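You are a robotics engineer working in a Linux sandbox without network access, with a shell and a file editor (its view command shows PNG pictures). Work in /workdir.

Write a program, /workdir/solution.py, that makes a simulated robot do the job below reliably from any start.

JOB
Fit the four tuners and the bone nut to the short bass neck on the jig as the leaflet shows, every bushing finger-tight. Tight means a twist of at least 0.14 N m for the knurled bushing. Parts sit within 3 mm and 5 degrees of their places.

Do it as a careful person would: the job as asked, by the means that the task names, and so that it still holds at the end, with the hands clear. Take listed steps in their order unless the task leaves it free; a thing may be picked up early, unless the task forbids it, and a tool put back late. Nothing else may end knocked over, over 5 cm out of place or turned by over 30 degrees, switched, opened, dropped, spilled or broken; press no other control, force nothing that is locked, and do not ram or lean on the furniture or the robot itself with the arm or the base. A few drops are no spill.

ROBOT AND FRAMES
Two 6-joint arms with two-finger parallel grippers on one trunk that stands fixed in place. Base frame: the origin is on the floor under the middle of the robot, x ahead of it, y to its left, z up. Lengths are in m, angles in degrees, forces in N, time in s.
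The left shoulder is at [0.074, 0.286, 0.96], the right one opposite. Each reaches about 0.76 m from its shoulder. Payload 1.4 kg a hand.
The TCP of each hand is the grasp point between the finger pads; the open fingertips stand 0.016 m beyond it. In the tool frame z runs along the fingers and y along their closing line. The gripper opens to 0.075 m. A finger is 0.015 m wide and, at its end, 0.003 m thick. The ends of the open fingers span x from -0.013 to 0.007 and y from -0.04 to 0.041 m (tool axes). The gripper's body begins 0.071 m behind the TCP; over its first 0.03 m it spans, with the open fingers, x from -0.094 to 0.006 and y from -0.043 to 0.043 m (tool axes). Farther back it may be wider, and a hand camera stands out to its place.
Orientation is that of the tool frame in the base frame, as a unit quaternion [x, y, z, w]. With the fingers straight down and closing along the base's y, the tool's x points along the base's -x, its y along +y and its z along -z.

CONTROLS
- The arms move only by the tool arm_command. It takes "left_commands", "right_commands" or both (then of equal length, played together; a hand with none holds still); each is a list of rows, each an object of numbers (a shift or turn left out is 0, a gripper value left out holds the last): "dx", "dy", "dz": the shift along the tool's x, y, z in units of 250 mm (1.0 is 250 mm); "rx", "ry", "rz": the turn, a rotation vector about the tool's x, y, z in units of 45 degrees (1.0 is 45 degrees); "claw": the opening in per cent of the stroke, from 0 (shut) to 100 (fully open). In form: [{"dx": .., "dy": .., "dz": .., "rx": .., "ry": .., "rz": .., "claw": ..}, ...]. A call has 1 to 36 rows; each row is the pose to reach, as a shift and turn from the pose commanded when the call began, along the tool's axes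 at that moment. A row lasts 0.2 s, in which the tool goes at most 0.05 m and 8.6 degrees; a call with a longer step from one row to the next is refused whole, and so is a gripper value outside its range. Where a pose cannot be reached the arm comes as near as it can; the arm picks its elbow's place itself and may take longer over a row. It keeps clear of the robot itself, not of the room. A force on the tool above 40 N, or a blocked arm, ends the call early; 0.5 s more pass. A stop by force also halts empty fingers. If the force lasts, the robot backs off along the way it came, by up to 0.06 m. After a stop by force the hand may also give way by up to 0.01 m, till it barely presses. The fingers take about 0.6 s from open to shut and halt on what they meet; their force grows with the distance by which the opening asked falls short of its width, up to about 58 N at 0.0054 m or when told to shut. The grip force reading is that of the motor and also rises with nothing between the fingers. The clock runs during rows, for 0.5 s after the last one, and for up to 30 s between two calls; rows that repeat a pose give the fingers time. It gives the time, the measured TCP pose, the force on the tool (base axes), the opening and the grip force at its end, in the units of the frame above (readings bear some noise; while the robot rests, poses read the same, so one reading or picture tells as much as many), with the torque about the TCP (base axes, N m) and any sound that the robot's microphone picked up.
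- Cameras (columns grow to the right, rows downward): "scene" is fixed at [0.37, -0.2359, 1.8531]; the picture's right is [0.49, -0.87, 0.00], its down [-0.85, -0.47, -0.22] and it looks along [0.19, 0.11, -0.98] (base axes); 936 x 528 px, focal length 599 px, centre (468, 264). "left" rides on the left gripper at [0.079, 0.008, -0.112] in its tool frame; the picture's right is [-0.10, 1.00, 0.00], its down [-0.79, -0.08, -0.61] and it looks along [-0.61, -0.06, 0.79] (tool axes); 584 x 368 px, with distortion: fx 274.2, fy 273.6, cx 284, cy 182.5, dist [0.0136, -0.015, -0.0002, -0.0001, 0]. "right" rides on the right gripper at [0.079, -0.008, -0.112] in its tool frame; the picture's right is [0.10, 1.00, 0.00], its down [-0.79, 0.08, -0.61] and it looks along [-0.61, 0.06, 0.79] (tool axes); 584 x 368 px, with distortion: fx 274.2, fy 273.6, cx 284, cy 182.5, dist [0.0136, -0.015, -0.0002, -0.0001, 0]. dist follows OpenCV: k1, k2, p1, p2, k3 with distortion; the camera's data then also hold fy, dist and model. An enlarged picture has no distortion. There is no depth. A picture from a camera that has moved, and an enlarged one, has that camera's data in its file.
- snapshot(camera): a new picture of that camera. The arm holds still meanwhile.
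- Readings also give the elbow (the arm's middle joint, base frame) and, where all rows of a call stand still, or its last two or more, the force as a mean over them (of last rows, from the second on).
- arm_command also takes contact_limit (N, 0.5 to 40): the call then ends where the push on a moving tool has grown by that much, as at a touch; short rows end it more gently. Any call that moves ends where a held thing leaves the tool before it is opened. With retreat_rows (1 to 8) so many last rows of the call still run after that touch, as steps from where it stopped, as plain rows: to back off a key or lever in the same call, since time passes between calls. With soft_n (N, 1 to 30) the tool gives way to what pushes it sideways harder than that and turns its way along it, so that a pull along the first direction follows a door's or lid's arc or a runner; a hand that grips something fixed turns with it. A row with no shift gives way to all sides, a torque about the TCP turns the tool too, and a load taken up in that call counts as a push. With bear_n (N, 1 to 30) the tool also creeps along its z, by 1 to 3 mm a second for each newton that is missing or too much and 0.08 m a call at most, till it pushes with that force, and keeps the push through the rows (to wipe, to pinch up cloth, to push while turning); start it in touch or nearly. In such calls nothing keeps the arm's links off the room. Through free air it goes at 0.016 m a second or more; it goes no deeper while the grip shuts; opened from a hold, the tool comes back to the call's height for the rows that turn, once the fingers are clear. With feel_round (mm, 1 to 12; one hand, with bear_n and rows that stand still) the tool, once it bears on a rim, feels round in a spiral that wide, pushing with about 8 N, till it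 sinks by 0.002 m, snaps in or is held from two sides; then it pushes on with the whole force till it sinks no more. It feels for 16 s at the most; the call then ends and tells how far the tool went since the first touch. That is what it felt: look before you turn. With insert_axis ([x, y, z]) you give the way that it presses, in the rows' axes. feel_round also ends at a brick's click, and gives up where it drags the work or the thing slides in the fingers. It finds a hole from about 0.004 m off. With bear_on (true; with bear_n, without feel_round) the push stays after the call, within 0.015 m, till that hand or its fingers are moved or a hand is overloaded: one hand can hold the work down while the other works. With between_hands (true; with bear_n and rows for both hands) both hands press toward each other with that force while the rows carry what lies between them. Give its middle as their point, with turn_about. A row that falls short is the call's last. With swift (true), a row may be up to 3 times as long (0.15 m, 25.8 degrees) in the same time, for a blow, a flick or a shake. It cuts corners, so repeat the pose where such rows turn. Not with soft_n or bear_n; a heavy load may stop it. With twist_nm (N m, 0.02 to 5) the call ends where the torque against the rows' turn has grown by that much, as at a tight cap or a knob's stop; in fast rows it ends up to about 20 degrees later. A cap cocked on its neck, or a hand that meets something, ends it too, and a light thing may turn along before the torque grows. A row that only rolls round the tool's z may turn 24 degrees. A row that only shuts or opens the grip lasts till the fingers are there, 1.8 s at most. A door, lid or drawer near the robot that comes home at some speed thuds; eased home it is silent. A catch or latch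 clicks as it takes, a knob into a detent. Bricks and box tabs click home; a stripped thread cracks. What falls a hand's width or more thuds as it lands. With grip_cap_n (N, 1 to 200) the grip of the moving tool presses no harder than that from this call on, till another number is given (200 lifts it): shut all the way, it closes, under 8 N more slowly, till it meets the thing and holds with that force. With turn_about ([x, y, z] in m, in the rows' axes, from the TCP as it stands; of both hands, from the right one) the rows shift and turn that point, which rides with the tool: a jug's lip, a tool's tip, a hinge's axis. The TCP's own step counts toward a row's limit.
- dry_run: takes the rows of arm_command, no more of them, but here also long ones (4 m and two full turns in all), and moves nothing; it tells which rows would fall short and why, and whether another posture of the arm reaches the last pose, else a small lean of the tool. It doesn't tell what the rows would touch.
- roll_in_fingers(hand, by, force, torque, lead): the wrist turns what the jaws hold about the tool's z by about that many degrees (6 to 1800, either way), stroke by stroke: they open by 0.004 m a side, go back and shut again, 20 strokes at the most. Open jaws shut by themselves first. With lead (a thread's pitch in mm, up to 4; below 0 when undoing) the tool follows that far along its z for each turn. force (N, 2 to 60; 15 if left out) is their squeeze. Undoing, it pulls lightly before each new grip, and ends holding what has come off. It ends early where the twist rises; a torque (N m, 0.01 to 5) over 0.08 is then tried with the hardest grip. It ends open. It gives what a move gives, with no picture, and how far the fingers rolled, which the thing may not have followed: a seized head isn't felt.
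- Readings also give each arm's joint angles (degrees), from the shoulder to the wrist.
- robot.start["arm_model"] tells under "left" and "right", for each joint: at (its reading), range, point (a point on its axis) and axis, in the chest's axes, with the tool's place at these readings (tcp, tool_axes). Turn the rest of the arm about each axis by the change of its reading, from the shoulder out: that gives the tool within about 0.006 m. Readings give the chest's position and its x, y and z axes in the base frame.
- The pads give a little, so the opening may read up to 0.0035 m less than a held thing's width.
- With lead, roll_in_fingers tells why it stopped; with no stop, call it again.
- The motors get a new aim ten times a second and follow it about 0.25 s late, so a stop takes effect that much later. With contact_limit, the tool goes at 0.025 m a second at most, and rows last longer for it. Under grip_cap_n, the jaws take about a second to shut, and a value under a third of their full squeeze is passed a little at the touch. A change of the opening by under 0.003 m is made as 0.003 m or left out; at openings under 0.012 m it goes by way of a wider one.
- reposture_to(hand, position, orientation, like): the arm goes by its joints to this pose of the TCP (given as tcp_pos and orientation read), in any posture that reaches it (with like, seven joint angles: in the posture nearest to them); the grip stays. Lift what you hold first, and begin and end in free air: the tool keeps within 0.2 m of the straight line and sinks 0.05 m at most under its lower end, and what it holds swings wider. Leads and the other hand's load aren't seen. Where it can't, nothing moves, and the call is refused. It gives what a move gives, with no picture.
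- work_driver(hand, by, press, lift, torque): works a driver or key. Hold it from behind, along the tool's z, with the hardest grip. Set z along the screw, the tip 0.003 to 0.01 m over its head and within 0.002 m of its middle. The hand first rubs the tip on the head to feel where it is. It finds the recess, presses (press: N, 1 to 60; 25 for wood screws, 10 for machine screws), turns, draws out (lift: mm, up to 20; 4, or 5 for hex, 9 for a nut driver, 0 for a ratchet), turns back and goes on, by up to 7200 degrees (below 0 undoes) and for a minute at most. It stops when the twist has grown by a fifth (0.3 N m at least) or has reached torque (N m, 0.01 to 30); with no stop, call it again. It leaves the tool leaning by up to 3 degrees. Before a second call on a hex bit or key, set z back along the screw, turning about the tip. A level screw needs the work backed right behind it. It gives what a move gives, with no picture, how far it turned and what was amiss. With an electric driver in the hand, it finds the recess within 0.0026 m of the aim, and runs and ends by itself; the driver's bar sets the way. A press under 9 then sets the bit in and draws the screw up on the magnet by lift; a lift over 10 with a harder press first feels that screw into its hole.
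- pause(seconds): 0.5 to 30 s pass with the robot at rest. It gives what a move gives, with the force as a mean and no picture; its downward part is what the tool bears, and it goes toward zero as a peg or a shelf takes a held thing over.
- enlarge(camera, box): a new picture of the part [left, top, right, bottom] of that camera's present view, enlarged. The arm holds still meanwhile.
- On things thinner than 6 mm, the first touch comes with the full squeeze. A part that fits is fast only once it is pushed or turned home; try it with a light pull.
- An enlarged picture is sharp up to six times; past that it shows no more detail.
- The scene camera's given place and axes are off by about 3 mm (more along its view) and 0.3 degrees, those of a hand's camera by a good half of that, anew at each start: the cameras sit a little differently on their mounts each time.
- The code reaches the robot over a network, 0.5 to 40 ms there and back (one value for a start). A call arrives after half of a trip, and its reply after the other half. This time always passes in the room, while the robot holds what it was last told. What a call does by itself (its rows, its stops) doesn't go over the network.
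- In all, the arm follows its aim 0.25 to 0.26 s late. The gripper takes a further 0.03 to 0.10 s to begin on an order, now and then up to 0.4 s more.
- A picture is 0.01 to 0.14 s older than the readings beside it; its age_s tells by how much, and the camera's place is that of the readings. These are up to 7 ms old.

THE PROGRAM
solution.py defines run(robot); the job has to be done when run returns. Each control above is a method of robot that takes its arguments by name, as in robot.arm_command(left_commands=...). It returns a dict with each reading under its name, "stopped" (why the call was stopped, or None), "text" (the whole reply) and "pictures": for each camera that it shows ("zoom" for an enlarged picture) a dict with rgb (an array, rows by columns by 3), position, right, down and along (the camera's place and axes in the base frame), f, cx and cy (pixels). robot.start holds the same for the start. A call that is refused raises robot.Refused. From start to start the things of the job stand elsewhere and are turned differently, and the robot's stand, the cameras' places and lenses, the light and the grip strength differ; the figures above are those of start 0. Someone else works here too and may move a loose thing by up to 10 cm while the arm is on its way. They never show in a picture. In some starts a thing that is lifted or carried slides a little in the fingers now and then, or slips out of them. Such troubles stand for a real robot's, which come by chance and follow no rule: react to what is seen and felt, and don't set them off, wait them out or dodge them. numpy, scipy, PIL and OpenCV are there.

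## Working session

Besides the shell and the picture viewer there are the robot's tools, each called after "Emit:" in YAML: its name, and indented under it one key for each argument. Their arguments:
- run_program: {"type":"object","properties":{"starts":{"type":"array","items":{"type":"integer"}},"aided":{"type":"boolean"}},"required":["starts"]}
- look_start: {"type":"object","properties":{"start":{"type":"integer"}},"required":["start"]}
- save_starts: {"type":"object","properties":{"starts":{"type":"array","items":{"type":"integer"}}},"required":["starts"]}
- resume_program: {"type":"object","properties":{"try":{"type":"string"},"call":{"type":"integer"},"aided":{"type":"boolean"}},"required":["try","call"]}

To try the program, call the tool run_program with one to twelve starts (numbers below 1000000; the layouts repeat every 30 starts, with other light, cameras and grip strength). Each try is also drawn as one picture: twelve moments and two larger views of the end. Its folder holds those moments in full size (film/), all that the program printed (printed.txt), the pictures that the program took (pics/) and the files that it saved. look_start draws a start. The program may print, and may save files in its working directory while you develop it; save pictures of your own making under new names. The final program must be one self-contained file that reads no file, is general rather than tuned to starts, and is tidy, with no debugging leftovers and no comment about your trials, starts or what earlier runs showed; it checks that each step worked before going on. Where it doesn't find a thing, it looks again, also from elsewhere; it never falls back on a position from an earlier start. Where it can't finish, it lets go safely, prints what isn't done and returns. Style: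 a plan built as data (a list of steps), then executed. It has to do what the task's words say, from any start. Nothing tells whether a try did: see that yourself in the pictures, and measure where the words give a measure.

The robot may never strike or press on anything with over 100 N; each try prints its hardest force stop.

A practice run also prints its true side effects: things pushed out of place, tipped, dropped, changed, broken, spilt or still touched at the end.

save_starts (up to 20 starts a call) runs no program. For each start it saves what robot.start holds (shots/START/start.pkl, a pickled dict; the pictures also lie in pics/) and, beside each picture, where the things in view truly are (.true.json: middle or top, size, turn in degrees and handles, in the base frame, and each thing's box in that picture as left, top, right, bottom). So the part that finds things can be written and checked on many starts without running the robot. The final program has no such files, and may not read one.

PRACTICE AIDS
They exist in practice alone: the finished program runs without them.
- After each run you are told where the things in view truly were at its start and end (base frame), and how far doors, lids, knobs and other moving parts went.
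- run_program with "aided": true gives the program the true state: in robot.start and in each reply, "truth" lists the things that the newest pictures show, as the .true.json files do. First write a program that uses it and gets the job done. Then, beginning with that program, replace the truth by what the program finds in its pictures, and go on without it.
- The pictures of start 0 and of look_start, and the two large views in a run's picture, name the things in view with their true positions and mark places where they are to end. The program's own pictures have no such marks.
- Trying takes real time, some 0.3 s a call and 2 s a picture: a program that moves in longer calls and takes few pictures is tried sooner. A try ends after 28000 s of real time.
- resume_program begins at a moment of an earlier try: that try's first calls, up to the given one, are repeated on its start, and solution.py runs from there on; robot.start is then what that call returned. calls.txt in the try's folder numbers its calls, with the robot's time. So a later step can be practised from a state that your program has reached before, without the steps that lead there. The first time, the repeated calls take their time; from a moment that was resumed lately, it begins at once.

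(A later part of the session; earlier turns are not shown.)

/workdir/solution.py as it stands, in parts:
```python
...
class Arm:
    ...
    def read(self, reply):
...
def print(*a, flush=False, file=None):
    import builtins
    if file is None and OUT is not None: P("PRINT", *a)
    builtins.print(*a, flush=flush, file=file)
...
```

```bash
cd /workdir && cat src/60_moves.py src/65_neck.py
```

```text
# ---------------------------------------------------------------- taking and placing

HOVER = 0.006
FACE, TIPS, THREADS = CORK_TOP + HEAD_FACE, BOARD + POST_TOP, BOARD + THREAD_TOP

# For each kind: where the first one goes on the jig, and how far off it may be seen there (mm).
SEATS = {
    "tuner": ((0, 0, BOARD), (3, 3, 3)),
    "neck": ((0, 0, CORK_TOP), (3, 3, 3)),
    "washer": ((0, 0, FACE), (3, 3, 6)),
    "bushing": ((0, 0, THREADS - 2.5), (3, 3, 6)),
    "nut": ((NECK_AXIS, SLOT, CORK_TOP + SLOT_FLOOR), (2.1, 1.3, 3)),
}

# Where a part is tried, one after the other (mm ahead and aside); the camera tells distance least well.
GROPING = ((-0.2, 0), (-2.2, 0), (1.8, 0), (-4.2, 0), (-1, 0.9), (-1, -0.9), (-6, 0), (3.5, 0))
NUT_GROPING = ((0.4, 0), (0.4, 0.4), (0.4, -0.4), (-0.4, 0), (1.2, 0), (0.4, 1), (0.4, -1), (-1, 0), (1.8, 0))


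def seat(cell, kind, index):
    return cell.jig.pose @ shift(*np.multiply(SEATS[kind][0], MM)) @ shift(y=-PITCH * MM * index)


def locate(cell, arm, part):
    """Corrects a loose part's pose from the hand's camera; a washer on the rest's ridge goes with the rest."""
    ridge = BENCH + RIDGE * MM
    rest = [t for t in cell.loose if t.kind == "rest" or (t.kind == "washer" and abs(t.place[2] - ridge) < 0.3 * MM)]
    sigma = spread(3, 0, 0, 1 if part in rest else 4 * (part.kind in PERIOD))
    return cell.refit(arm, [cell.look(arm)], rest if part in rest else [part], sigma) > 0.3


def shut(arm, hold):
    """Closes the fingers and tells whether they are as far apart as the part is wide."""
    arm.fingers(max(hold.width - 7, 0) * MM, 6, grip_cap_n=hold.force)
    return -3.5 < arm.width / MM - hold.width < 1.5


def reach(cell, arm, part, grip):
    """Brings the open fingers round a part; where trims do not get there, they come down on it from above."""
    def height():
        return -arm.miss(part.pose @ grip, PAD)[0][2]

    arm.rise(0.004 - height())
    locate(cell, arm, part)
    if arm.settle(part.pose @ grip, spread(1.2, 0.9, 1.5, 1.5), tries=8) < 8:
        return True
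    for _ in range(3):
        arm.rise(0.01)
        locate(cell, arm, part)
        arm.settle(part.pose @ grip, spread(1.2, 3, 1.5, 1.5), hover=0.009)
        arm.press(height())
        if height() > 0.0015:
            arm.bear(height() + 0.001)
        if (np.abs(arm.miss(part.pose @ grip, PAD)[0]) < spread(3, 2.5, 3, 3)).all():
            return True
    return False


def take(cell, part, leg):
    """Closes the fingers on a loose part and lifts it."""
    arm, grip = leg.arm, leg.grip
    cell.missed.append(part.pose @ grip)
    cell.travel(arm, arm.lifted(arm.solve(part.pose @ grip), 0.045), width=leg.hold.opening * MM)
    if not locate(cell, arm, part):
        raise Setback(f"the {part.kind} is not where it was")
    arm.settle(arm.pose(arm.lifted(arm.solve(part.pose @ grip), 0.045)), spread(2.5, 10, 2, 2))
    if not reach(cell, arm, part, grip):
        raise Setback(f"the hand does not get to the {part.kind}")
    if leg.hold.flush:
        arm.press(0.002 - arm.miss(part.pose @ grip, PAD)[0][2])
    if not shut(arm, leg.hold):
        raise Setback(f"the fingers missed the {part.kind}")
    if leg.hold.squares:
        squaring = np.r_[0, 0, 0, np.cross((part.pose @ grip)[:3, 1], arm.pose()[:3, 1])]
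        part.pose = motion(squaring, part.place) @ part.pose
    cell.missed.pop()
    cell.loose.remove(part)
    arm.hold(part, MASS.get(part.kind.split()[0], 0.0))
    arm.rise(0.02)


def inspect(cell, arm, anchors=None):
    """Looks where the hand is, and how the part sits in it."""
    part = arm.held
    if not arm.holding():
        raise Setback(f"the {part.kind} has slipped out of the fingers")
    views, sigma = [cell.look(arm, anchors)], spread(1, 2, 2, 3 * (part.kind == "tuner"))
    if cell.refit(arm, views, [part], sigma) < 0.3:
        cell.refit(arm, views, [part], 3 * sigma, 0.45)


def hand_for(arm, leg, height, ahead=0.0, aside=0.0):
    """The hand's pose that has the held part that high over its goal, and off it ahead of the hand and aside."""
    across = (leg.goal @ leg.grip)[:3, 1]
    move = np.r_[ahead * np.cross(across, (0, 0, 1)) + aside * across + (0, 0, height), -leg.tilt * DEG * across]
    return motion(move, leg.goal[:3, 3]) @ leg.goal @ inverse(arm.grip)


def over_goal(arm, leg):
    return arm.held.place[2] - leg.goal[2, 3]


def line_up(cell, arm, leg, entry, tolerance, offset):
    """Looks and trims till a press will take the held part through its place's entry, that high over the goal."""
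    steps = []
    for wider in (1, 1.2, 1.4, 1.6):
        inspect(cell, arm, list(cell.fitted.values()))
        steps.append(arm.settle(hand_for(arm, leg, entry, *offset), wider * tolerance, arm.grip[:3, 3], HOVER))
        if steps.count(TRIMS) > 1:
            raise Setback(f"something keeps the {arm.held.kind} from its place")
        if not steps[-1]:
            return


def has_sunk(cell, arm, leg, height):
    """Whether the held part is less than that high over its goal, at once or after some coaxing.

    The nut is swayed into its slot, along which nothing centres it; the other parts are pushed harder.
    """
    nut = arm.held.kind == "nut"
    for coaxed in (False, True):
        if coaxed and nut:
            arm.sway(3)
        elif coaxed:
            arm.bear(0.008)
        inspect(cell, arm, list(cell.fitted.values()))
        if over_goal(arm, leg) < height:
            off = apply(inverse(leg.goal), arm.held.place)
            return abs(off[0]) < 0.0013 if nut else np.hypot(*off[:2]) < 0.009
    return False


def insert(cell, arm, leg, entry, depth, tolerance, offsets=GROPING):
    """Carries the held part over its place and presses it in through the entry, by that depth."""
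    cell.travel(arm, arm.lifted(arm.solve(hand_for(arm, leg, entry)), 0.024))
    for offset in np.multiply(offsets, MM):
        line_up(cell, arm, leg, entry, tolerance, offset)
        arm.press(over_goal(arm, leg) - entry + depth, 0.004)
        if has_sunk(cell, arm, leg, entry - 0.55 * depth):
            return
        arm.rise(0.008 + max(entry - over_goal(arm, leg), 0))
    raise Setback(f"the {arm.held.kind} does not go into its place")


def let_go(arm, width):
    """Stops pushing, and bearing a load, and opens the fingers."""
    way, arm.load = DOWN * (not arm.laden), NO_LOAD
    arm.send([arm.aim_for(arm.q, way)], hold=1)
    part, arm.held = arm.held, None
    arm.fingers(width * MM)
    return part


def accept(cell, part, index):
    """Counts a part as fitted if it is in its seat."""
    place = seat(cell, part.kind, index)
    off = gap(part.pose, place)
    if (np.abs(off[:3]) < np.multiply(SEATS[part.kind][1], MM)).all() and np.linalg.norm(off[3:]) < 4 * DEG:
        cell.loose.remove(part)
        part.pose, cell.fitted[part.kind, index] = place, part
    return part not in cell.loose


def is_bone(view, nut, neck):
    """Whether a nut is paler than the head; the floor of the empty slot has much the same outline."""
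    spots = [apply(nut.pose, (0, 0, NUT_HIGH * MM)), apply(neck.pose, (-0.03, -0.15, HEAD_FACE * MM))]
    nut_blue, head_blue = view.colours(view.project(spots)[None], 2.0)[0, :, 2]
    return nut_blue > 1.35 * head_blue


def check_seat(cell, kind, index):
    """Looks from above whether a part sits in its seat; one that is only close to it stays loose."""
    for arm in cell.arms:
        cell.park(arm)
    part, anchor = Thing(kind, seat(cell, kind, index)), cell.fitted.get(("neck", 0), cell.jig)
    view, others = cell.close_up(part.place), [t for t in cell.fitted.values() if t is not anchor] + [GROUND]
    fit = Fit([view], [anchor], others + [part], part.place, spread(2, 0, 0, 0.5), (10, 6, 3, 2))
    view.pose = inverse(fit.move) @ view.pose
    moves = grid(part.place, part.pose[:3, :3], (0.012, 0.004, 0, 0, 0, 0), (0.5 * MM,) * 6)
    fit = best_fit([view], [part], others + [anchor], part.place, spread(6, 0, 0, 2), moves, 2.5)
    cell.loose = [t for t in cell.loose if t.kind != kind or np.linalg.norm(t.place - part.place) > 0.02]
    if fit.quality < 0.47 or (kind == "nut" and not is_bone(view, part.moved(fit.move), anchor)):
        return False
    cell.loose.append(part.moved(fit.move))
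    return accept(cell, cell.loose[-1], index)


def leave_fitted(cell, leg, index, height):
    """Lets go of the held part and lifts the hand; its camera, or else the scene's, has to show the part seated."""
    part = let_go(leg.arm, leg.hold.release)
    part.pose = seat(cell, part.kind, index)
    cell.loose.append(part)
    leg.arm.rise(height)
    if part.kind != "nut":
        with contextlib.suppress(Setback):
            views = [cell.look(leg.arm, list(cell.fitted.values()))]
            sigma = spread(1, SEATS[part.kind][1][2] / 3, 1, 2 * (part.kind in PERIOD))
            if cell.refit(leg.arm, views, [part], sigma) > 0.35 and accept(cell, part, index):
                return
    if not check_seat(cell, part.kind, index):
        raise Setback(f"the {part.kind} does not sit in its place")


def withdraw(arm):
    """Draws the open fingers back along themselves, and lifts the hand."""
    arm.line(arm.pose() @ shift(z=-0.02))
    arm.rise(0.03)


def set_down(cell, arm, goal):
    """Puts the held part down, upright, at a free place."""
    cell.travel(arm, arm.lifted(arm.solve(goal @ inverse(arm.grip)), 0.02))
    with contextlib.suppress(Setback):
        inspect(cell, arm)
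    arm.settle(goal @ inverse(arm.grip), spread(1.5, 15, 2, 4), arm.grip[:3, 3], 0.015, 5)
    arm.press(arm.held.place[2] - goal[2, 3], 0.002)
    part = let_go(arm, arm.width / MM + 16)
    part.pose = standing(*part.place[:2], heading(part.pose), goal[2, 3] - BENCH)
    cell.loose.append(part)
    withdraw(arm)


def choose(cell, parts, goal):
    """The first of the parts that can be brought toward the goal, and its next carry."""
    for part in parts:
        leg = Planner(cell, part).leg(goal)
        if leg.cost < np.inf:
            return part, leg
    raise Setback(f"no arm can take the {parts[0].kind} where it has to go")


def fetch(cell, kind, goal):
    """Has an arm take a loose part of that kind, in a grip with which it can be fitted at the goal."""
    parts = cell.loose_parts(kind, goal)
    for _ in range(4):
        part, leg = choose(cell, parts, goal)
        if not cell.take_turn(leg.arm):
            part, leg = choose(cell, parts, goal)
            cell.take_turn(leg.arm)
        take(cell, part, leg)
        if leg.last:
            return leg.arm, leg
        set_down(cell, leg.arm, leg.goal)
        parts = [part]
    raise Setback(f"no grip was found for the {kind}")


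def stand_up(cell, part):
    """Takes a part that has fallen over and sets it down upright."""
    arm, leg = fetch(cell, part.kind, Planner(cell, part).upright_goal())
    upright = TIPPED[part.kind]
    arm.held, arm.grip = Thing(part.kind.split()[0], part.pose @ upright), arm.grip @ upright
    leg.goal, leg.grip = leg.goal @ upright, inverse(upright) @ leg.grip
    arm.taken_from = hand_for(arm, leg, 0) @ arm.grip
    set_down(cell, arm, arm.taken_from)


def fit_tuner(cell, index):
    arm, leg = fetch(cell, "tuner", seat(cell, "tuner", index))
    insert(cell, arm, leg, (RIM - BOARD) * MM, (RIM - BOARD) * MM, spread(0.75, 3.5, 1.5, 1.2))
    leave_fitted(cell, leg, index, 0.04)
# ---------------------------------------------------------------- the neck

NECK_MIDDLE = np.array([NECK_AXIS - 1, -297.0, 16.0]) * MM
HEAD_MIDDLE = np.array([0.0, -1.5 * PITCH, HEAD_BACK]) * MM
OVER_TIPS, OVER_THREADS = ((BOARD + top - CORK_TOP - HEAD_BACK) * MM for top in (POST_TOP, THREAD_TOP))


def neck_pinch(y, cant, lean):
    """The hand's pose on the neck, in its frame, and the width between the pads (mm).

    The closing line is canted, so that the far pad bears on the fretboard's edge and the near
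    pad under the round back; the hand leans along the neck.
    """
    c, s = np.cos(cant * DEG), np.sin(cant * DEG)
    width = half_width(y) * c + (FRETBOARD - SLOT_FLOOR) * s + np.hypot(half_width(y) * c, 22 * s)
    edge = shift((NECK_AXIS + half_width(y)) * MM, y * MM, FRETBOARD * MM) @ turn("y", -cant)
    depth = 6 + 0.4 * max(0, 20 - cant)
    return edge @ shift(-width / 2 * MM) @ pinch(np.copysign(90, lean), abs(lean), -depth), width


def neck_over(goal, height, roll=0.0, pitch=0.0):
    """The neck with its head that high over its goal, and rolled and pitched about the head."""
    return goal @ shift(*HEAD_MIDDLE) @ shift(z=height) @ turn("y", -roll) @ turn("x", pitch) @ shift(*-HEAD_MIDDLE)


def neck_leg(cell, neck, goal):
    """The best grip for the neck; where the arm falls short, the neck is carried rolled a little."""
    around, own = cell.relief(0.003, neck), Relief([neck], 0.004)
    best = Leg(np.inf)
    for arm, y, cant, lean in itertools.product(cell.arms, range(-330, -265, 15), range(0, 29, 2), range(-45, 50, 10)):
        grip, width = neck_pinch(y, cant, lean)
        hand, skin = neck.pose @ grip, hand_skin(round(width + 10) * MM)
        cost = ((y - NECK_MIDDLE[1] / MM) / 30) ** 2 + (cant / 22) ** 2 + (lean / 50) ** 2
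        if cost > best.cost or cost + strain(arm, hand) >= best.cost:
            continue
        if around.headroom(apply(hand, skin)) < MM or own.headroom(apply(hand, skin[skin[:, 2] < -0.05])) < MM:
            continue
        cost += strain(arm, hand) + strain(arm, shift(z=0.07) @ hand)
        for roll in range(0, 15, 2):
            hands = [neck_over(goal, height, roll) @ grip for height in (OVER_TIPS + 0.01, OVER_THREADS * (roll > 2))]
            total = cost + (roll / 6) ** 2 + sum(strain(arm, hand) for hand in hands) / 2
            if total < best.cost and around.headroom(apply(hands[1], skin)) > MM:
                best = Leg(total, arm, Hold(width - 0.5, width + 12, width + 14, 200), grip, goal, roll)
    if best.cost == np.inf:
        raise Setback("no arm can take the neck to the jig")
    return best


def take_neck(cell, neck, leg):
    arm, inward = leg.arm, leg.grip[:3, 2] * [1, 0, 1]

    def short_of_grip(distance):
        return neck.pose @ shift(*(-distance * inward / np.linalg.norm(inward))) @ leg.grip

    cell.travel(arm, arm.solve(short_of_grip(0.05)), width=leg.hold.opening * MM)
    if cell.refit(arm, [cell.look(arm)], [neck], spread(1, 0, 0, 0.2)) < 0.3:
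        raise Setback("the neck is not where it was")
    arm.line(short_of_grip(0.025))
    arm.settle(short_of_grip(0.025), spread(2, 3, 2, 2))
    arm.line(short_of_grip(0.003))
    cell.look(arm)
    arm.settle(short_of_grip(0), spread(1.5, 1, 1.5, 1.2))
    arm.fingers(0, 6, grip_cap_n=200)
    if abs(arm.width / MM - leg.hold.width + 1) > 4:
        raise Setback("the fingers missed the neck")
    cell.loose.remove(neck)
    arm.hold(neck, MASS["neck"], NECK_MIDDLE)


def inspect_neck(cell, arm, sigma=spread(1, 1.5, 1, 0.4)):
    """Looks how the neck lies in the fingers, and tells how high its head is over its seat."""
    views = [cell.look(arm, list(cell.fitted.values())), cell.close_up(apply(arm.held.pose, HEAD_MIDDLE))]
    if cell.refit(arm, views, [arm.held], sigma) < 0.3:
        raise Setback("the neck is not seen in the fingers")
    return apply(arm.held.pose, HEAD_MIDDLE)[2] - BENCH - (CORK_TOP + HEAD_BACK) * MM


def thread_neck(cell, arm, leg):
    """Starts the head's holes on the four posts."""
    for _ in range(4):
        for wider in (1, 1.1, 1.2, 1.4, 1.6):
            inspect_neck(cell, arm)
            entry = neck_over(leg.goal, OVER_TIPS - 0.003, leg.tilt, 1.0) @ inverse(arm.grip)
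            if not arm.settle(entry, wider * spread(0.9, 5, 1.5, 0.5), apply(arm.grip, HEAD_MIDDLE), 0.013, 5):
                break
        arm.press(apply(arm.held.pose, HEAD_MIDDLE)[2] - apply(entry @ arm.grip, HEAD_MIDDLE)[2] + 0.01)
        depth = OVER_TIPS - inspect_neck(cell, arm)
        if 0.001 < depth < 0.006:
            arm.bear(0.006)
            depth = OVER_TIPS - inspect_neck(cell, arm)
        if depth > 0.005:
            return
        arm.rise(0.02)
    raise Setback("the neck does not go over the posts")


def leave_neck(cell, arm, leg):
    """Opens the fingers and draws them off the neck the way they came."""
    inward = arm.pose()[:3, 2] * [1, 0, 1]
    neck = let_go(arm, leg.hold.release)
    neck.pose = leg.goal
    cell.loose.append(neck)
    arm.line(shift(*(-0.05 * inward / np.linalg.norm(inward))) @ arm.pose())


def fit_neck(cell, index):
    goal = seat(cell, "neck", index)
    neck = cell.loose_parts("neck", goal)[0]
    leg = neck_leg(cell, neck, goal)
    if not cell.take_turn(leg.arm):
        leg = neck_leg(cell, neck, goal)
        cell.take_turn(leg.arm)
    arm, lying = leg.arm, neck.pose
    take_neck(cell, neck, leg)
    for height in (0.025, CORK_TOP * MM + OVER_TIPS + 0.02):
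        arm.line(shift(z=height) @ lying @ inverse(arm.grip))
        inspect_neck(cell, arm, spread(2, 3, 3, 1))
    arm.line(neck_over(goal, OVER_TIPS + 0.022, leg.tilt, 1.0) @ inverse(arm.grip))
    thread_neck(cell, arm, leg)
    if leg.tilt <= 2:
        arm.rise(-inspect_neck(cell, arm), pace=0.2)
        inspect_neck(cell, arm)
    leave_neck(cell, arm, leg)
    if not check_seat(cell, "neck", index):
        raise Setback("the neck does not sit in its place")
```

```bash
cd /workdir && cat src/70_rings.py src/90_plan.py; cat dev/build.py; awk 'length>120{print FILENAME":"FNR": "length}' src/*
```

```text
# ---------------------------------------------------------------- washers, bushings and the nut

KNURL = HOLDS["bushing"][0]

# The twist that counts as tight, and the most that the joints' friction adds to its reading (N m).
TIGHT, FRICTION = 0.14, 0.1


def thread_on(cell, kind, index, lift):
    """Takes a ring, lowers it over a post to that far above its seat and lets it go."""
    goal = shift(z=lift) @ seat(cell, kind, index)
    arm, leg = fetch(cell, kind, goal)
    tips, threads = (BENCH + height * MM - goal[2, 3] for height in (TIPS, THREADS))
    insert(cell, arm, leg, tips, 0.006, spread(0.9, 3.5, 2.5, 4))
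    arm.rise(-over_goal(arm, leg) - 0.002)
    if not has_sunk(cell, arm, leg, threads + 0.004):
        raise Setback(f"the {kind} does not go down its post")
    leave_fitted(cell, leg, index, 0.03)


def fit_washer(cell, index):
    thread_on(cell, "washer", index, 0.005)


def fit_bushing(cell, index):
    thread_on(cell, "bushing", index, 0)


def sweep(cell, arm, bushing, home):
    """The lean and the headings of the widest clockwise swing round a bushing; it has to begin at ease."""
    costs = np.roll(Planner(cell, bushing).costs(arm, home, KNURL, KNURL.release), len(YAWS) // 2, 0)
    swings = [(0, 0, 0, 0)]
    for (lean, *_), column in zip(KNURL.grips, costs.T):
        for free, run in itertools.groupby(zip(YAWS[::-1] - 180, column[::-1]), lambda entry: entry[1] < 3.5):
            run = np.array(list(itertools.dropwhile(lambda entry: entry[1] > 2.7, run)))
            if free and len(run):
                swings.append((len(run) - run[:, 1].mean(), lean, run[0, 0], run[-1, 0]))
    return max(swings)


class Spanner:
    """Turns a bushing stroke by stroke, with the leaning hand swinging round the post."""

    def __init__(self, cell, index):
        self.cell, self.bushing, self.trim = cell, cell.fitted["bushing", index], np.zeros(3)
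        self.home = seat(cell, "washer", index) @ shift(z=WASHER_THICK * MM)
        swings = {arm: sweep(cell, arm, self.bushing, self.home) for arm in cell.arms}
        self.arm = max(swings, key=swings.get)
        _, lean, first, last = swings[self.arm]
        self.angle = first - last
        if self.angle < 30:
            raise Setback("no arm has room to turn the bushing")
        # The more the hand leans, the less its pads reach past the knurl, so the further forward they go.
        yaws = np.linspace(first, last, int(self.angle / 7.2) + 2)
        self.grips = [pinch(yaw, lean, KNURL.corners[0], (45 - lean) / 7) for yaw in yaws]
        self.prod = pinch((first + last) / 2, min(lean, 48), 0)

    @property
    def height(self):
        """How high the bushing stands over the washer."""
        return self.bushing.place[2] - self.home[2, 3]

    def look(self):
        anchors = [thing for thing in self.cell.fitted.values() if thing is not self.bushing]
        view = self.cell.look(self.arm, anchors)
        others = anchors + hand_parts(self.arm.pose(), self.arm.width) + [GROUND]
        guesses = [Thing("bushing", shift(z=z) @ self.home) for z in np.arange(0, 0.0075, MM)]
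        fits = {guess: Fit([view], [guess], others, guess.place, spread(0.6, 2, 0.3, 0), (3, 1.5)) for guess in guesses}
        best = max(fits, key=lambda guess: fits[guess].quality)
        if fits[best].quality > 0.35:
            self.bushing.pose = shift(z=best.moved(fits[best].move).place[2] - self.home[2, 3]) @ self.home

    def swing(self, grips, trim=(0, 0, 0), **options):
        self.arm.follow([self.arm.solve(shift(*trim) @ self.bushing.pose @ grip) for grip in grips], **options)

    def straddle(self):
        """Lowers the open fingers round the bushing, in the middle of the swing."""
        arm, grip = self.arm, self.grips[len(self.grips) // 2]
        self.cell.take_turn(arm)
        self.cell.travel(arm, arm.lifted(arm.solve(self.bushing.pose @ grip), 0.028), width=KNURL.release * MM)
        self.look()
        arm.settle(shift(z=0.028) @ self.bushing.pose @ grip, spread(2.5, 10, 2, 3))
        arm.rise(apply(self.bushing.pose @ grip, PAD)[2] + 0.002 - apply(arm.pose(), PAD)[2])

    def lift_off(self):
        self.arm.fingers(KNURL.release * MM)
        self.arm.rise(0.028)
        self.arm.find_aim()

    def swing_back(self):
        """Opens and goes back to the first grip; each miss there trims the swings that follow."""
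        turns = [np.linalg.norm(gap(self.bushing.pose @ grip, self.arm.pose())[3:]) for grip in self.grips]
        grips = self.grips[max(np.argmin(turns) - 1, 0)::-1]
        for _ in range(5):
            self.swing(grips, self.trim, width=KNURL.release * MM, wait=2)
            self.look()
            miss = self.arm.miss(self.bushing.pose @ self.grips[0], PAD)[0][:3]
            near = np.abs(miss).max() < 0.003
            self.trim = np.clip(self.trim + (0.4 if near else 0.8) * miss, -0.01, 0.01)
            if near:
                return
            grips = self.grips[1:3] + self.grips[3::-1]
        raise Setback("the fingers do not get round the bushing")

    def level_neck(self):
        """Presses the head's near side down; a bushing that springs from the fingers can leave it raised."""
        spot = self.cell.jig.pose @ shift(-30 * MM, -1.5 * PITCH * MM, FACE * MM)
        self.cell.travel(self.arm, self.arm.lifted(self.arm.solve(spot @ self.prod), 0.02))
        self.arm.press(0.02, 0.035)
        self.arm.rise(0.03)

    def stroke(self, force, length=None):
        """Swings clockwise with that grip; tells the twist felt at the end, or None if the fingers came off."""
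        arm, hard = self.arm, force > KNURL.force
        self.swing_back()
        if hard:
            arm.settle(self.bushing.pose @ self.grips[0], spread(1.1, 0.9, 3, 4), tries=5)
        with contextlib.suppress(Halt):
            self.swing(self.grips[1:length], (0, 0, -MM * hard), width=(KNURL.width - 7) * MM, wait=3, grip_cap_n=force)
            if -2.5 < arm.width / MM - KNURL.width < 0.7:
                return arm.moment[2] + np.cross(arm.pose()[:3, 3] - self.bushing.place, arm.force)[2]
        self.lift_off()
        self.level_neck()
        self.straddle()
        return None

    def is_tight(self):
        """Short strokes with the hardest grip, till the bushing has twice borne the twist or runs freely."""
        twists = []
        for length in (5, 4, 3) * 3:
            twists.append(self.stroke(200, length) or TIGHT)
            if sum(twist > TIGHT + FRICTION for twist in twists) == 2:
                return True
            if max(twists) < 1.25 * FRICTION:
                break
        return False


def tighten(cell, index):
    """Runs a bushing down with long, light strokes and makes it tight with short, hard ones."""
    spanner, tight = Spanner(cell, index), False
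    spanner.straddle()
    for _ in range(6 + int(3000 / spanner.angle)):
        free = spanner.stroke(KNURL.force) is not None
        spanner.bushing.pose = shift(z=-min(spanner.angle / 360 * MM, max(spanner.height, 0))) @ spanner.bushing.pose
        tight = (spanner.height < 0.3 * MM or not free) and spanner.is_tight()
        if tight:
            break
    spanner.lift_off()
    spanner.look()
    if not tight or spanner.height > 1.2 * MM:
        raise Setback("the bushing is not tight on its washer")


def fit_nut(cell, index):
    depth, tolerance = (FRETBOARD - SLOT_FLOOR) * MM, np.array([1.0 * MM, 0.4 * MM, 3.5 * MM, 2 * DEG, 2 * DEG, DEG])
    arm, leg = fetch(cell, "nut", seat(cell, "nut", index))
    insert(cell, arm, leg, depth, depth, tolerance, NUT_GROPING)
    leave_fitted(cell, leg, index, 0.02)
# ---------------------------------------------------------------- the plan

Step = collections.namedtuple("Step", "name action index fits")
POSTS = range(4)
PLAN = ([Step(f"tuner {i + 1} in its pocket", fit_tuner, i, "tuner") for i in POSTS]
        + [Step("the neck over the posts", fit_neck, 0, "neck")]
        + [Step(f"washer {i + 1} on its post", fit_washer, i, "washer") for i in POSTS]
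        + [step for i in POSTS for step in (Step(f"bushing {i + 1} on its post", fit_bushing, i, "bushing"),
                                            Step(f"bushing {i + 1} tight", tighten, i, None))]
        + [Step("the nut in its slot", fit_nut, 0, "nut")])
TRIES = 6


def stand_down(cell, arm):
    """Frees a hand after a setback: what it still holds goes back where it came from."""
    if arm.aim is not None and arm.holding():
        set_down(cell, arm, arm.taken_from)
    elif arm.aim is not None and np.abs(arm.q - FOLDED).max() > 5:
        let_go(arm, min(arm.width / MM + 12, STROKE / MM))
        withdraw(arm)
    if arm.aim is not None:
        arm.find_aim()
    cell.park(arm)


def take_stock(cell, step):
    """Frees the hands and looks for everything anew, first in the seat that the step is to fill."""
    for arm in cell.arms:
        stand_down(cell, arm)
    cell.loose = []
    if cell.fitted and step.fits:
        check_seat(cell, step.fits, step.index)
    cell.survey(step.fits if cell.fitted else None)
    for _ in range(3):
        for part in [part for part in cell.loose if part.kind in TIPPED]:
            stand_up(cell, part)
            cell.loose.pop()
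            cell.survey(step.fits)


def carry_out(cell, step):
    """Does a step, and tries again after a setback."""
    for attempt in range(TRIES):
        try:
            if attempt or not cell.fitted:
                take_stock(cell, step)
            if (step.fits, step.index) not in cell.fitted:
                step.action(cell, step.index)
            return True
        except (Setback, cell.robot.Refused) as trouble:
            print(f"{step.name}: {trouble}")
    return False


def run(robot):
    cell = Cell(robot)
    left = list(itertools.dropwhile(lambda step: carry_out(cell, step), PLAN))
    for arm in cell.arms:
        with contextlib.suppress(Setback, robot.Refused):
            stand_down(cell, arm)
    print("Not done: " + "; ".join(step.name for step in left) if left else "The job is done.")
import glob,sys
s=''.join(open(f).read().rstrip('\n')+'\n\n\n' for f in sorted(glob.glob('/workdir/src/*.py')))
for extra in sys.argv[1:]: s+=open(extra).read()+'\n\n'
open('/workdir/solution.py','w').write(s.rstrip('\n')+'\n')
compile(s,'solution.py','exec');print('built',s.count('\n'),'lines')
src/50_grips.py:135: 122
```

```bash
cd /workdir && ls; ls tries 2>/dev/null | tail -40; python -m pyflakes --version; python -m vulture --version; python -m pycodestyle --version
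```

```text
dev
pics
runs
shots
solution.py
src
start0
python3.13: No module named pyflakes
python3.13: No module named vulture
python3.13: No module named pycodestyle
```

```bash
cd /workdir && ls runs | tail -20; ls runs/047* | head -40; cat > dev/unused.py <<'E'
import ast,sys,re,collections
s=open('/workdir/solution.py').read()
t=ast.parse(s)
names=collections.Counter(re.findall(r'[A-Za-z_][A-Za-z_0-9]*',s))
defs=set()
for n in ast.walk(t):
    if isinstance(n,(ast.FunctionDef,ast.ClassDef)): defs.add(n.name)
    if isinstance(n,ast.Name) and isinstance(n.ctx,ast.Store): defs.add(n.id)
    if isinstance(n,ast.Attribute) and isinstance(n.ctx,ast.Store): defs.add(n.attr)
    if isinstance(n,ast.arg): defs.add(n.arg)
    if isinstance(n,ast.alias): defs.add(n.asname or n.name)
print('once:',[d for d in defs if names[d]<2])
for f in ast.walk(t):
    if isinstance(f,ast.FunctionDef):
        loads={n.id for n in ast.walk(f) if isinstance(n,ast.Name) and isinstance(n.ctx,ast.Load)}
        stores={n.id for n in ast.walk(f) if isinstance(n,ast.Name) and isinstance(n.ctx,ast.Store)}|{a.arg for a in f.args.args}
        u=stores-loads-{'_','self'}
        if u: print(f.name,u)
attrs_l={n.attr for n in ast.walk(t) if isinstance(n,ast.Attribute) and isinstance(n.ctx,ast.Load)}
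print('attr never read',{n.attr for n in ast.walk(t) if isinstance(n,ast.Attribute) and isinstance(n.ctx,ast.Store)}-attrs_l)
print('long',[i+1 for i,l in enumerate(s.split('\n')) if len(l)>120])
E
python dev/build.py; python dev/unused.py
```

```text
046_start182
046_start183
046_start184
046_start185
046_start186
046_start187
046_start188
046_start189
047_start157
047_start162
047_start168
047_start190
047_start191
047_start193
047_start194
047_start195
047_start196
047_start197
047_start198
047_start199
runs/047_start157:
calls.txt
film
film.png
log.pkl
log.txt
pics
printed.txt
sends.pkl
solution.py

runs/047_start162:
calls.txt
film
film.png
log.pkl
log.txt
pics
printed.txt
sends.pkl
solution.py

runs/047_start168:
calls.txt
film
film.png
log.pkl
log.txt
pics
printed.txt
sends.pkl
solution.py

runs/047_start190:
calls.txt
film
film.png
log.pkl
log.txt
pics
built 2072 lines
once: ['wrap', 'cKDTree']
attr never read {'shares'}
long [1412]
```

```bash
cd /workdir && grep -n "wrap\|cKDTree\|shares\|\.thing\b" src/* dev/dbg.py dev/mock.py dev/e16.py dev/e18.py dev/lib.py; cat dev/e18.py; cat dev/dbg.py; tail -30 runs/047_start194/log.txt
```

```text
src/00_head.py:15:from scipy.spatial import ConvexHull, cKDTree
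src/00_head.py:81:def wrap(degrees, period=360):
src/20_vision.py:121:        self.mirror, self.thing = mirror[keep], owners[piece, 1][keep]
src/20_vision.py:171:        self.shares = np.zeros((2, len(things)))
src/20_vision.py:191:        owner = np.concatenate([e.thing for e in sets])
src/20_vision.py:192:        self.shares = np.array([np.bincount(owner, w, len(things)) for w in (seen, None)])
def tilt(cell, tag):
    if os.getcwd().startswith("/tmp/mock"): return 5
    v = View(SPY.snapshot(camera="scene")["pictures"]["scene"])
    T = SPY.truth["things"] if isinstance(SPY.truth, dict) else SPY.truth
    neck = [t for t in T if "neck" in t["name"]][0]
    P("TILT", tag, neck["tilt"], neck["centre"], [(t["tilt"], t["centre"][0], t["centre"][2]) for t in T if t["name"] == "bass tuner"])
    return neck["tilt"]
_level = Spanner.level_neck
def pull(self):
    arm = self.arm
    spot = self.home @ shift(4 * MM, 0, 12 * MM)
    hand = spot @ self.prod
    self.cell.travel(arm, arm.lifted(arm.solve(hand), 0.02), width=0.03); arm.rise(-0.02)
    arm.fingers(0.002, 6, grip_cap_n=20); arm.line(shift(-0.016, 0, -0.004) @ arm.pose()); P("pull F", arm.force)
    arm.fingers(0.03); arm.rise(0.03)
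def level_neck(self):
    tilt(self.cell, "before"); _level(self)
    if tilt(self.cell, "pressed") >= 2:
        note(self.cell, "jam", self.arm, self.cell.hand_view(self.arm)); self.cell.close_up(self.home[:3, 3])
        pull(self)
        if tilt(self.cell, "pulled") >= 2:
            _level(self); tilt(self.cell, "pressed again")
Spanner.level_neck = level_neck
def run(robot):
    cell = begin(robot)
    which = int(abs(robot.start["right_tcp_pos"][0] + robot.start["left_tcp_pos"][1]) * 1e4) % 4
    try:
        for step in [s for s in PLAN[:-1] if s.fits in ("tuner", "neck") or s.index == which]:
            if not carry_out(cell, step): break
        else:
            tilt(cell, "tight")
            s = Spanner(cell, which); s.straddle(); P("STRESS")
            for _ in range(7): s.stroke(200, 5)
            tilt(cell, "stressed"); P("CAM OUT")
            grips = s.grips
            for back in (3, 4.5, 4.5, 6):
                s.grips = [shift(*(-back * MM * np.cross(g[:3, 1], (0, 0, 1)) + (0, 0, 0.001))) @ g for g in grips]
                s.stroke(200, 5)
            s.lift_off(); tilt(cell, "end")
    except Exception:
        traceback.print_exc()
    for arm in cell.arms:
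        with contextlib.suppress(Setback, SPY.Refused): stand_down(cell, arm)
    dump()
import pickle, time, copy, os, traceback
np.set_printoptions(linewidth=200, suppress=True, precision=1)
LOG = []
class Spy:
    def __init__(s, robot):
        s.r, s.n, s.t, s.truth, s.start, s.Refused, s.last = robot, 0, 0.0, None, robot.start, robot.Refused, robot.start
    def __getattr__(s, name):
        def call(**k):
            s.n += 1
            r = getattr(s.r, name)(**k)
            if "time_s" in r: s.t = r["time_s"]; s.last = r
            if r.get("truth"): s.truth = r["truth"]
            t = r.get("text", "")
            if r.get("stopped") or "sound" in t.lower() or "heard" in t.lower():
                P("  !", r.get("stopped"), [l for l in t.split("\n") if "sound" in l.lower() or "heard" in l.lower()])
            return r
        return call
SPY = None
def P(*a):
    print("[%d %.0fs]" % (SPY.n, SPY.t), *a, flush=True, file=OUT)
OUT = None
def six(g): return np.r_[g[:3] / MM, g[3:] / DEG]
def pack(view):
    return dict(jpg=cv2.imencode(".jpg", view.rgb, [1, 95])[1], pose=view.pose.copy(), focal=view.focal, centre=view.centre, bend=view.bend)
def state(cell):
    ids = {id(t): k for k, t in cell.fitted.items()}
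    return dict(scene_error=cell.scene_error.copy(), loose=[(t.kind, t.pose.copy()) for t in cell.loose], fitted={k: t.pose.copy() for k, t in cell.fitted.items()},
        arms=[dict({k: copy.deepcopy(v) for k, v in a.__dict__.items() if k not in ("robot", "held")}, held=a.held and a.held.kind) for a in cell.arms])
def restore(cell, st):
    cell.loose = [Thing(*t) for t in st["loose"]]; cell.scene_error = st.get("scene_error", np.eye(4))
    cell.fitted = {k: Thing(k[0], p) for k, p in st["fitted"].items()}
    for a, d in zip(cell.arms, st["arms"]):
        a.__dict__.update(copy.deepcopy(d)); a.adrift = d.get("adrift", False)
        if a.held: a.held = Thing(a.held, a.pose() @ a.grip)
def note(cell, tag, arm=None, view=None, **k):
    LOG.append(dict(tag=tag, n=SPY.n, t=SPY.t, arm=arm and arm.name, view=view and pack(view), state=state(cell), truth=SPY.truth, **k))
SENDS = []
def dump(): pickle.dump(LOG, open("log.pkl", "wb")); pickle.dump(SENDS, open("sends.pkl", "wb"))
_send = Arm.send
def send(self, aims, width=None, hold=2, pace=1.0, **k):
    import sys
    d = dict(n=SPY.n + 1, side=self.side, q0=self.q.copy(), r0=self.reading.copy(), aim0=self.aim.copy(), aims=np.array(aims), load=self.load, held=self.held and self.held.kind, by=[sys._getframe(i).f_code.co_name for i in (1, 2, 3)], bias=self.bias.copy(), pace=pace, hold=hold)
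    try: _send(self, aims, width, hold, pace, **k)
    except Halt:
        P("  HALT", SPY.last["text"].replace("\n", " | ")[:int(os.environ.get("HL", 260))]); raise
    SENDS.append(dict(d, q1=self.q.copy(), r1=self.reading.copy(), t=SPY.t, width=self.width, force=SPY.last[self.name + "_ft_force"], moment=SPY.last[self.name + "_moment"]))
Arm.send = send
def resume(robot, table):
    """table: [(run, call)]; picks the entry whose joint readings match the start."""
    cell = begin(robot)
    if os.getcwd().startswith("/tmp/mock"): return None
    import glob
    best = None
    for run, n in table:
        L = pickle.load(open(glob.glob("/workdir/runs/%s*/log.pkl" % run)[0], "rb")); e = [e for e in L if e["n"] == n][-1]
        d = max(np.abs(d["reading"] - a.reading).max() for d, a in zip(e["state"]["arms"], cell.arms)) + abs(e["t"] - robot.start["time_s"])
        if best is None or d < best[0]: best = d, run, n, e
    d, run, n, e = best
    restore(cell, e.get("after", e["state"])); SPY.n = n
    for a in cell.arms: a.read(robot.start)
    cell.scene = View(robot.snapshot(camera="scene")["pictures"]["scene"]); SPY.n += 1
    P("resumed", run, n, "off %.2f" % d); return cell
_look, _refit, _close_up, _settle, _learn = Cell.look, Cell.refit, Cell.close_up, Arm.settle, Arm.learn
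_Fit = Fit.__init__
LASTFIT = []
def fit_init(self, *a, **k):
    _Fit(self, *a, **k); LASTFIT[:] = [self]
Fit.__init__ = fit_init
def look(self, arm, *a, **k):
    before, t0, hv = arm.pose() , time.process_time(), self.hand_view
    seen = []
    self.hand_view = lambda arm: seen.append(hv(arm)) or seen[0]
    try:
        view = _look(self, arm, *a, **k)
    finally:
        del self.hand_view
        f = LASTFIT[0]
        P("look", arm.name[0], six(gap(arm.pose(), before)), "q %.2f n %d cpu %.1f" % (f.quality, f.count, time.process_time() - t0), "el %.0f/%.0f c %.0f" % (arm.reading[2], arm.q[2], (arm.errors[TOOL_SHIFT] - arm.offset_slope @ arm.errors[:6])[0] / MM))
        note(self, "look", arm, seen[0])
    return view
def refit(self, arm, views, things, *a, **k):
    thing = things[0]; before = thing.pose
    q = _refit(self, arm, views, things, *a, **k)
    P(" refit", thing.kind, six(gap(thing.pose, before)), "q %.2f n %d" % (q, LASTFIT[0].count), "at", (apply(inverse(self.jig.pose), thing.place)) / MM)
    if LOG and LOG[-1]["n"] == SPY.n: LOG[-1]["after"] = state(self)
    return q
def close_up(self, place):
    view = _close_up(self, place); note(self, "zoom", None, view); return view
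def settle(self, target, tolerance, point=PAD, hover=None, tries=TRIMS):
    m = self.miss(target, point, hover)[0]
    n = _settle(self, target, tolerance, point, hover, tries)
    P(" settle", six(m), *(("->", six(self.miss(target, point, hover)[0]), n, "steps", "FAILED" * (n == tries)) if n else ()))
    return n
Cell.look, Cell.refit, Cell.close_up, Arm.settle = look, refit, close_up, settle
def begin(robot):
    global SPY, OUT
    SPY = Spy(robot); OUT = None if os.getcwd().startswith("/tmp/mock") else open("log.txt", "w")
    return Cell(SPY)
_leg, _fingers, _press = Planner.leg, Arm.fingers, Arm.press
def leg(self, goal):
    t0 = time.process_time(); l = _leg(self, goal)
    if l.cost == np.inf: P("LEG none", self.part.kind, self.part.place, slant(self.part.pose)); return l
    def d(T): return "%.0f,%.0f y%.0f l%.0f" % (T[0, 3] / MM, T[1, 3] / MM, np.arctan2(-T[0, 1], T[1, 1]) / DEG, 180 - slant(T))
    P("LEG", self.part.kind, l.arm.name, d(self.part.pose @ l.grip), "->", d(l.goal @ l.grip), "w", l.hold.width, "tilt", l.tilt, "last" if l.last else "stage", "cost %.1f cpu %.1f" % (l.cost, time.process_time() - t0))
    return l
def fingers(self, width, *a, **k):
    self.mock_width = MOCKW[0]
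    _fingers(self, width, *a, **k); P(" fingers %.1f -> %.1f  %.0f N" % (width / MM, self.width / MM, SPY.last[self.name + "_grip_force"]))
def press(arm, *a, **k):
    b = arm.pose(); _press(arm, *a, **k); P(" press", six(gap(arm.pose(), b)), "of %.1f" % (a[0] / MM), "F", SPY.last[arm.name + "_ft_force"], "part", arm.held and (arm.held.place - [0, 0, BENCH]) / MM)
MOCKW = [0]
_take = take
def take(cell, part, leg):
    MOCKW[0] = leg.hold.width * MM
    return _take(cell, part, leg)
Planner.leg, Arm.fingers, Arm.press = leg, fingers, press

_neck_leg = neck_leg
def neck_leg(cell, neck, goal):
    t0 = time.process_time(); l = _neck_leg(cell, neck, goal); g = l.grip; MOCKW[0] = l.hold.width * MM
    P("LEG neck", l.arm.name, "y %.0f cant %.0f lean %.0f roll %d width %.1f cost %.1f cpu %.1f" % (apply(g, PAD)[1] / MM, np.arctan2(g[0, 2], -g[2, 2]) / DEG, np.arcsin(g[1, 2]) / DEG, l.tilt, l.hold.width, l.cost, time.process_time() - t0))
    return l
_inspect_neck = inspect_neck
def inspect_neck(cell, arm, *a):
    h = _inspect_neck(cell, arm, *a)
    seat = cell.jig.pose @ shift(z=CORK_TOP * MM) @ shift(*HEAD_MIDDLE)
    P("  head", six(gap(arm.held.pose @ shift(*HEAD_MIDDLE), seat)), "w %.1f" % (arm.width / MM), "F", SPY.last[arm.name + "_ft_force"], "lag", arm.aim - arm.reading)
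    return h

_stroke, _straddle, _back = Spanner.stroke, Spanner.straddle, Spanner.swing_back
def straddle(self):
    MOCKW[0] = self.arm.mock_width = 0.02
    g = self.grips
    P("SWEEP", self.arm.name, "lean %.0f yaw %.0f..%.0f" % (180 - slant(g[0]), *[np.arctan2(-T[0, 1], T[1, 1]) / DEG for T in (g[0], g[-1])]))
    _straddle(self)
def swing_back(self):
    n = SPY.n; _back(self); self.m0 = six(self.arm.miss(self.bushing.pose @ self.grips[0], PAD)[0])[:3], (SPY.n - n) // 2
def stroke(self, force, length=None):
    arm = self.arm
    r = _stroke(self, force, length)
    P("STROKE f%d" % force, "short" if length else "long", "w %.1f" % (arm.width / MM), "start", *self.m0, "trim", self.trim / MM, "end", six(arm.miss(self.bushing.pose @ self.grips[:length][-1], PAD)[0])[:3], "h %.1f" % (self.height / MM), "twist", r and "%.2f" % r)
    if os.getcwd().startswith("/tmp/mock") and force == 200 and self.height < 1e-4: return 0.3
    return r
Spanner.stroke, Spanner.straddle, Spanner.swing_back = stroke, straddle, swing_back
_carry_out, _survey, _run = carry_out, Cell.survey, run
def print(*a, flush=False, file=None):
    import builtins
    if file is None and OUT is not None: P("PRINT", *a)
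    builtins.print(*a, flush=flush, file=file)
def carry_out(cell, step):
    P("STEP", step.name); note(cell, "step", step=step.name)
    r = _carry_out(cell, step); dump(); return r
def survey(self, *a):
    try: _survey(self, *a)
    finally: P("SURVEY", collections.Counter(t.kind for t in self.loose).most_common())
Cell.survey = survey
_panorama = Cell.panorama
def panorama(self):
    v = _panorama(self); note(self, "panorama", None, v); return v
Cell.panorama = panorama
_cs, _acc = check_seat, accept
def check_seat(cell, kind, index):
    r = _cs(cell, kind, index); P("ABOVE", kind, r, "q %.2f n %d" % (LASTFIT[0].quality, LASTFIT[0].count)); return r
def accept(cell, part, index):
    g = six(gap(part.pose, seat(cell, part.kind, index))); r = _acc(cell, part, index); P(" accept", part.kind, g, r); return r
def run_from(cell, first=0, last=None, skip=()):
    try:
        left = list(itertools.dropwhile(lambda step: carry_out(cell, step), [s for s in PLAN[first:last] if s.action not in skip]))
        for arm in cell.arms:
            with contextlib.suppress(Setback, SPY.Refused): stand_down(cell, arm)
        P("LEFT", [s.name for s in left]); note(cell, "end")
    except Exception:
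        traceback.print_exc()
    dump()
def run(robot):
    run_from(begin(robot))
[387 790s] look l [ 0.  -2.9 -0.1 -0.   0.1  0. ] q 0.84 n 397 cpu 0.2 el 88/89 c -3
[387 790s]  settle [0.3 1.2 1.3 0.2 0.7 0.3]
[388 792s] STROKE f200 short w 34.1 start [-0.3 -2.9  0.3] 1 trim [-0.6 -4.1 -0.9] end [-1.2 -0.5 -5. ] h -0.2 twist None
[390 796s] look l [ 0.   3.   0.3  0.  -0.1 -0.1] q 0.75 n 471 cpu 0.5 el 44/48 c -3
[391 797s]  settle [-0.1  1.1 -0.5  0.4  0.3  0.1] -> [ 0.4 -0.4 -0.4  0.2 -0.   0.3] 1 steps 
[392 800s]   ! stopped in row 9 (left hand): the held thing left the tool; the commanded pose is now the measured one []
[392 800s]   HALT time_s: 800.3 | left_tcp_pos: [0.6432, 0.257, 0.8083] | left_orientation: [-0.221, 0.871, 0.133, 0.418] | left_ft_force: [-2.7, -0.3, 1.7] | left_moment: [-0.01, -0.03, -0.01] | left_grip_width: 0.0133 | left_grip_force: 0.1 | left_joint angles: [11.4, 53.6, 0
[393 802s]  fingers 34.0 -> 34.4  0 N
[396 804s] TILT before 0 [0.644, 0.102, 0.779] [(0, 0.68, 0.784), (0, 0.68, 0.784), (0, 0.68, 0.784), (0, 0.68, 0.784)]
[398 809s]  press [  6.3   0.1 -21.3  -0.   -0.6   0. ] of 20.0 F [-0.6, -0.6, 5.1] part None
[400 811s] TILT pressed 0 [0.644, 0.102, 0.779] [(0, 0.68, 0.784), (0, 0.68, 0.784), (0, 0.68, 0.784), (0, 0.68, 0.784)]
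[400 811s] SWEEP left lean 52 yaw 54..-60
[402 812s] look l [-0.1 -3.6 -0.3  0.   0.1 -0. ] q 0.82 n 409 cpu 0.4 el 88/90 c -3
[403 814s]  settle [2.4 4.4 4.2 0.1 0.3 0.4] -> [-0.1 -0.3  2.2  0.2  1.  -0. ] 1 steps 
[404 815s] STROKE f200 short w 34.4 start [-0.1  1.1 -0.5] 1 trim [-0.7 -3.7 -1.1] end [-0.4 -1.7 -2.1] h -0.2 twist None
[406 819s] look l [-0.1  3.4  0.   0.  -0.1 -0. ] q 0.74 n 467 cpu 0.5 el 44/49 c -4
[407 820s]  settle [ 0.1 -1.6 -0.9  0.6  0.2 -0.1] -> [ 0.4 -0.8 -0.   0.8  0.   0.1] 1 steps 
[408 823s]   ! stopped in row 9 (left hand): the held thing left the tool; the commanded pose is now the measured one []
[408 823s]   HALT time_s: 823.2 | left_tcp_pos: [0.6493, 0.258, 0.8208] | left_orientation: [-0.272, 0.85, 0.147, 0.426] | left_ft_force: [-2.2, 0.9, 0.6] | left_moment: [-0.03, 0.0, -0.01] | left_grip_width: 0.0136 | left_grip_force: 0.1 | left_joint angles: [12.0, 54.6, 0.0, 
[409 825s]  fingers 34.0 -> 33.5  0 N
[412 827s] TILT before 0 [0.644, 0.102, 0.779] [(0, 0.68, 0.784), (0, 0.68, 0.784), (0, 0.68, 0.784), (0, 0.68, 0.784)]
[414 832s]  press [  6.9   0.1 -22.8  -0.   -0.6   0. ] of 20.0 F [-1.6, 0.0, 5.9] part None
[416 834s] TILT pressed 0 [0.644, 0.102, 0.779] [(0, 0.68, 0.784), (0, 0.68, 0.784), (0, 0.68, 0.784), (0, 0.68, 0.784)]
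[416 834s] SWEEP left lean 52 yaw 54..-60
[418 835s] look l [ 0.3 -2.2  0.1 -0.   0.1  0.1] q 0.83 n 403 cpu 0.3 el 89/90 c -4
[418 835s]  settle [-0.9  0.5 -1.7  0.1  1.2  0.2]
[419 837s] STROKE f200 short w 33.5 start [ 0.1 -1.6 -0.9] 1 trim [-0.7 -4.3 -1.4] end [-1.7 -2.2 -3.9] h -0.3 twist None
[420 839s]  fingers 34.0 -> 33.5  0 N
[422 840s] TILT end 0 [0.644, 0.102, 0.779] [(0, 0.68, 0.784), (0, 0.68, 0.784), (0, 0.68, 0.784), (0, 0.68, 0.784)]
[424 843s]  fingers 45.5 -> 45.6  0 N
```

```bash
cd /workdir; for d in runs/047_*; do echo $d; cat $d/printed.txt | tail -25 | cut -c1-220; done | head -120
```

```text
runs/047_start157
runs/047_start162
tuner 2 in its pocket: the tuner does not go into its place
tuner 3 in its pocket: the tuner is not where it was
runs/047_start168
tuner 2 in its pocket: the tuner is not where it was
runs/047_start190
tuner 2 in its pocket: the tuner is not where it was
the neck over the posts: the left arm was stopped: stopped in row 7 (left hand): the held thing left the tool; the commanded pose is now the measured one
runs/047_start191
runs/047_start193
runs/047_start194
runs/047_start195
tuner 3 in its pocket: the tuner is not where it was
runs/047_start196
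runs/047_start197
runs/047_start198
runs/047_start199
```

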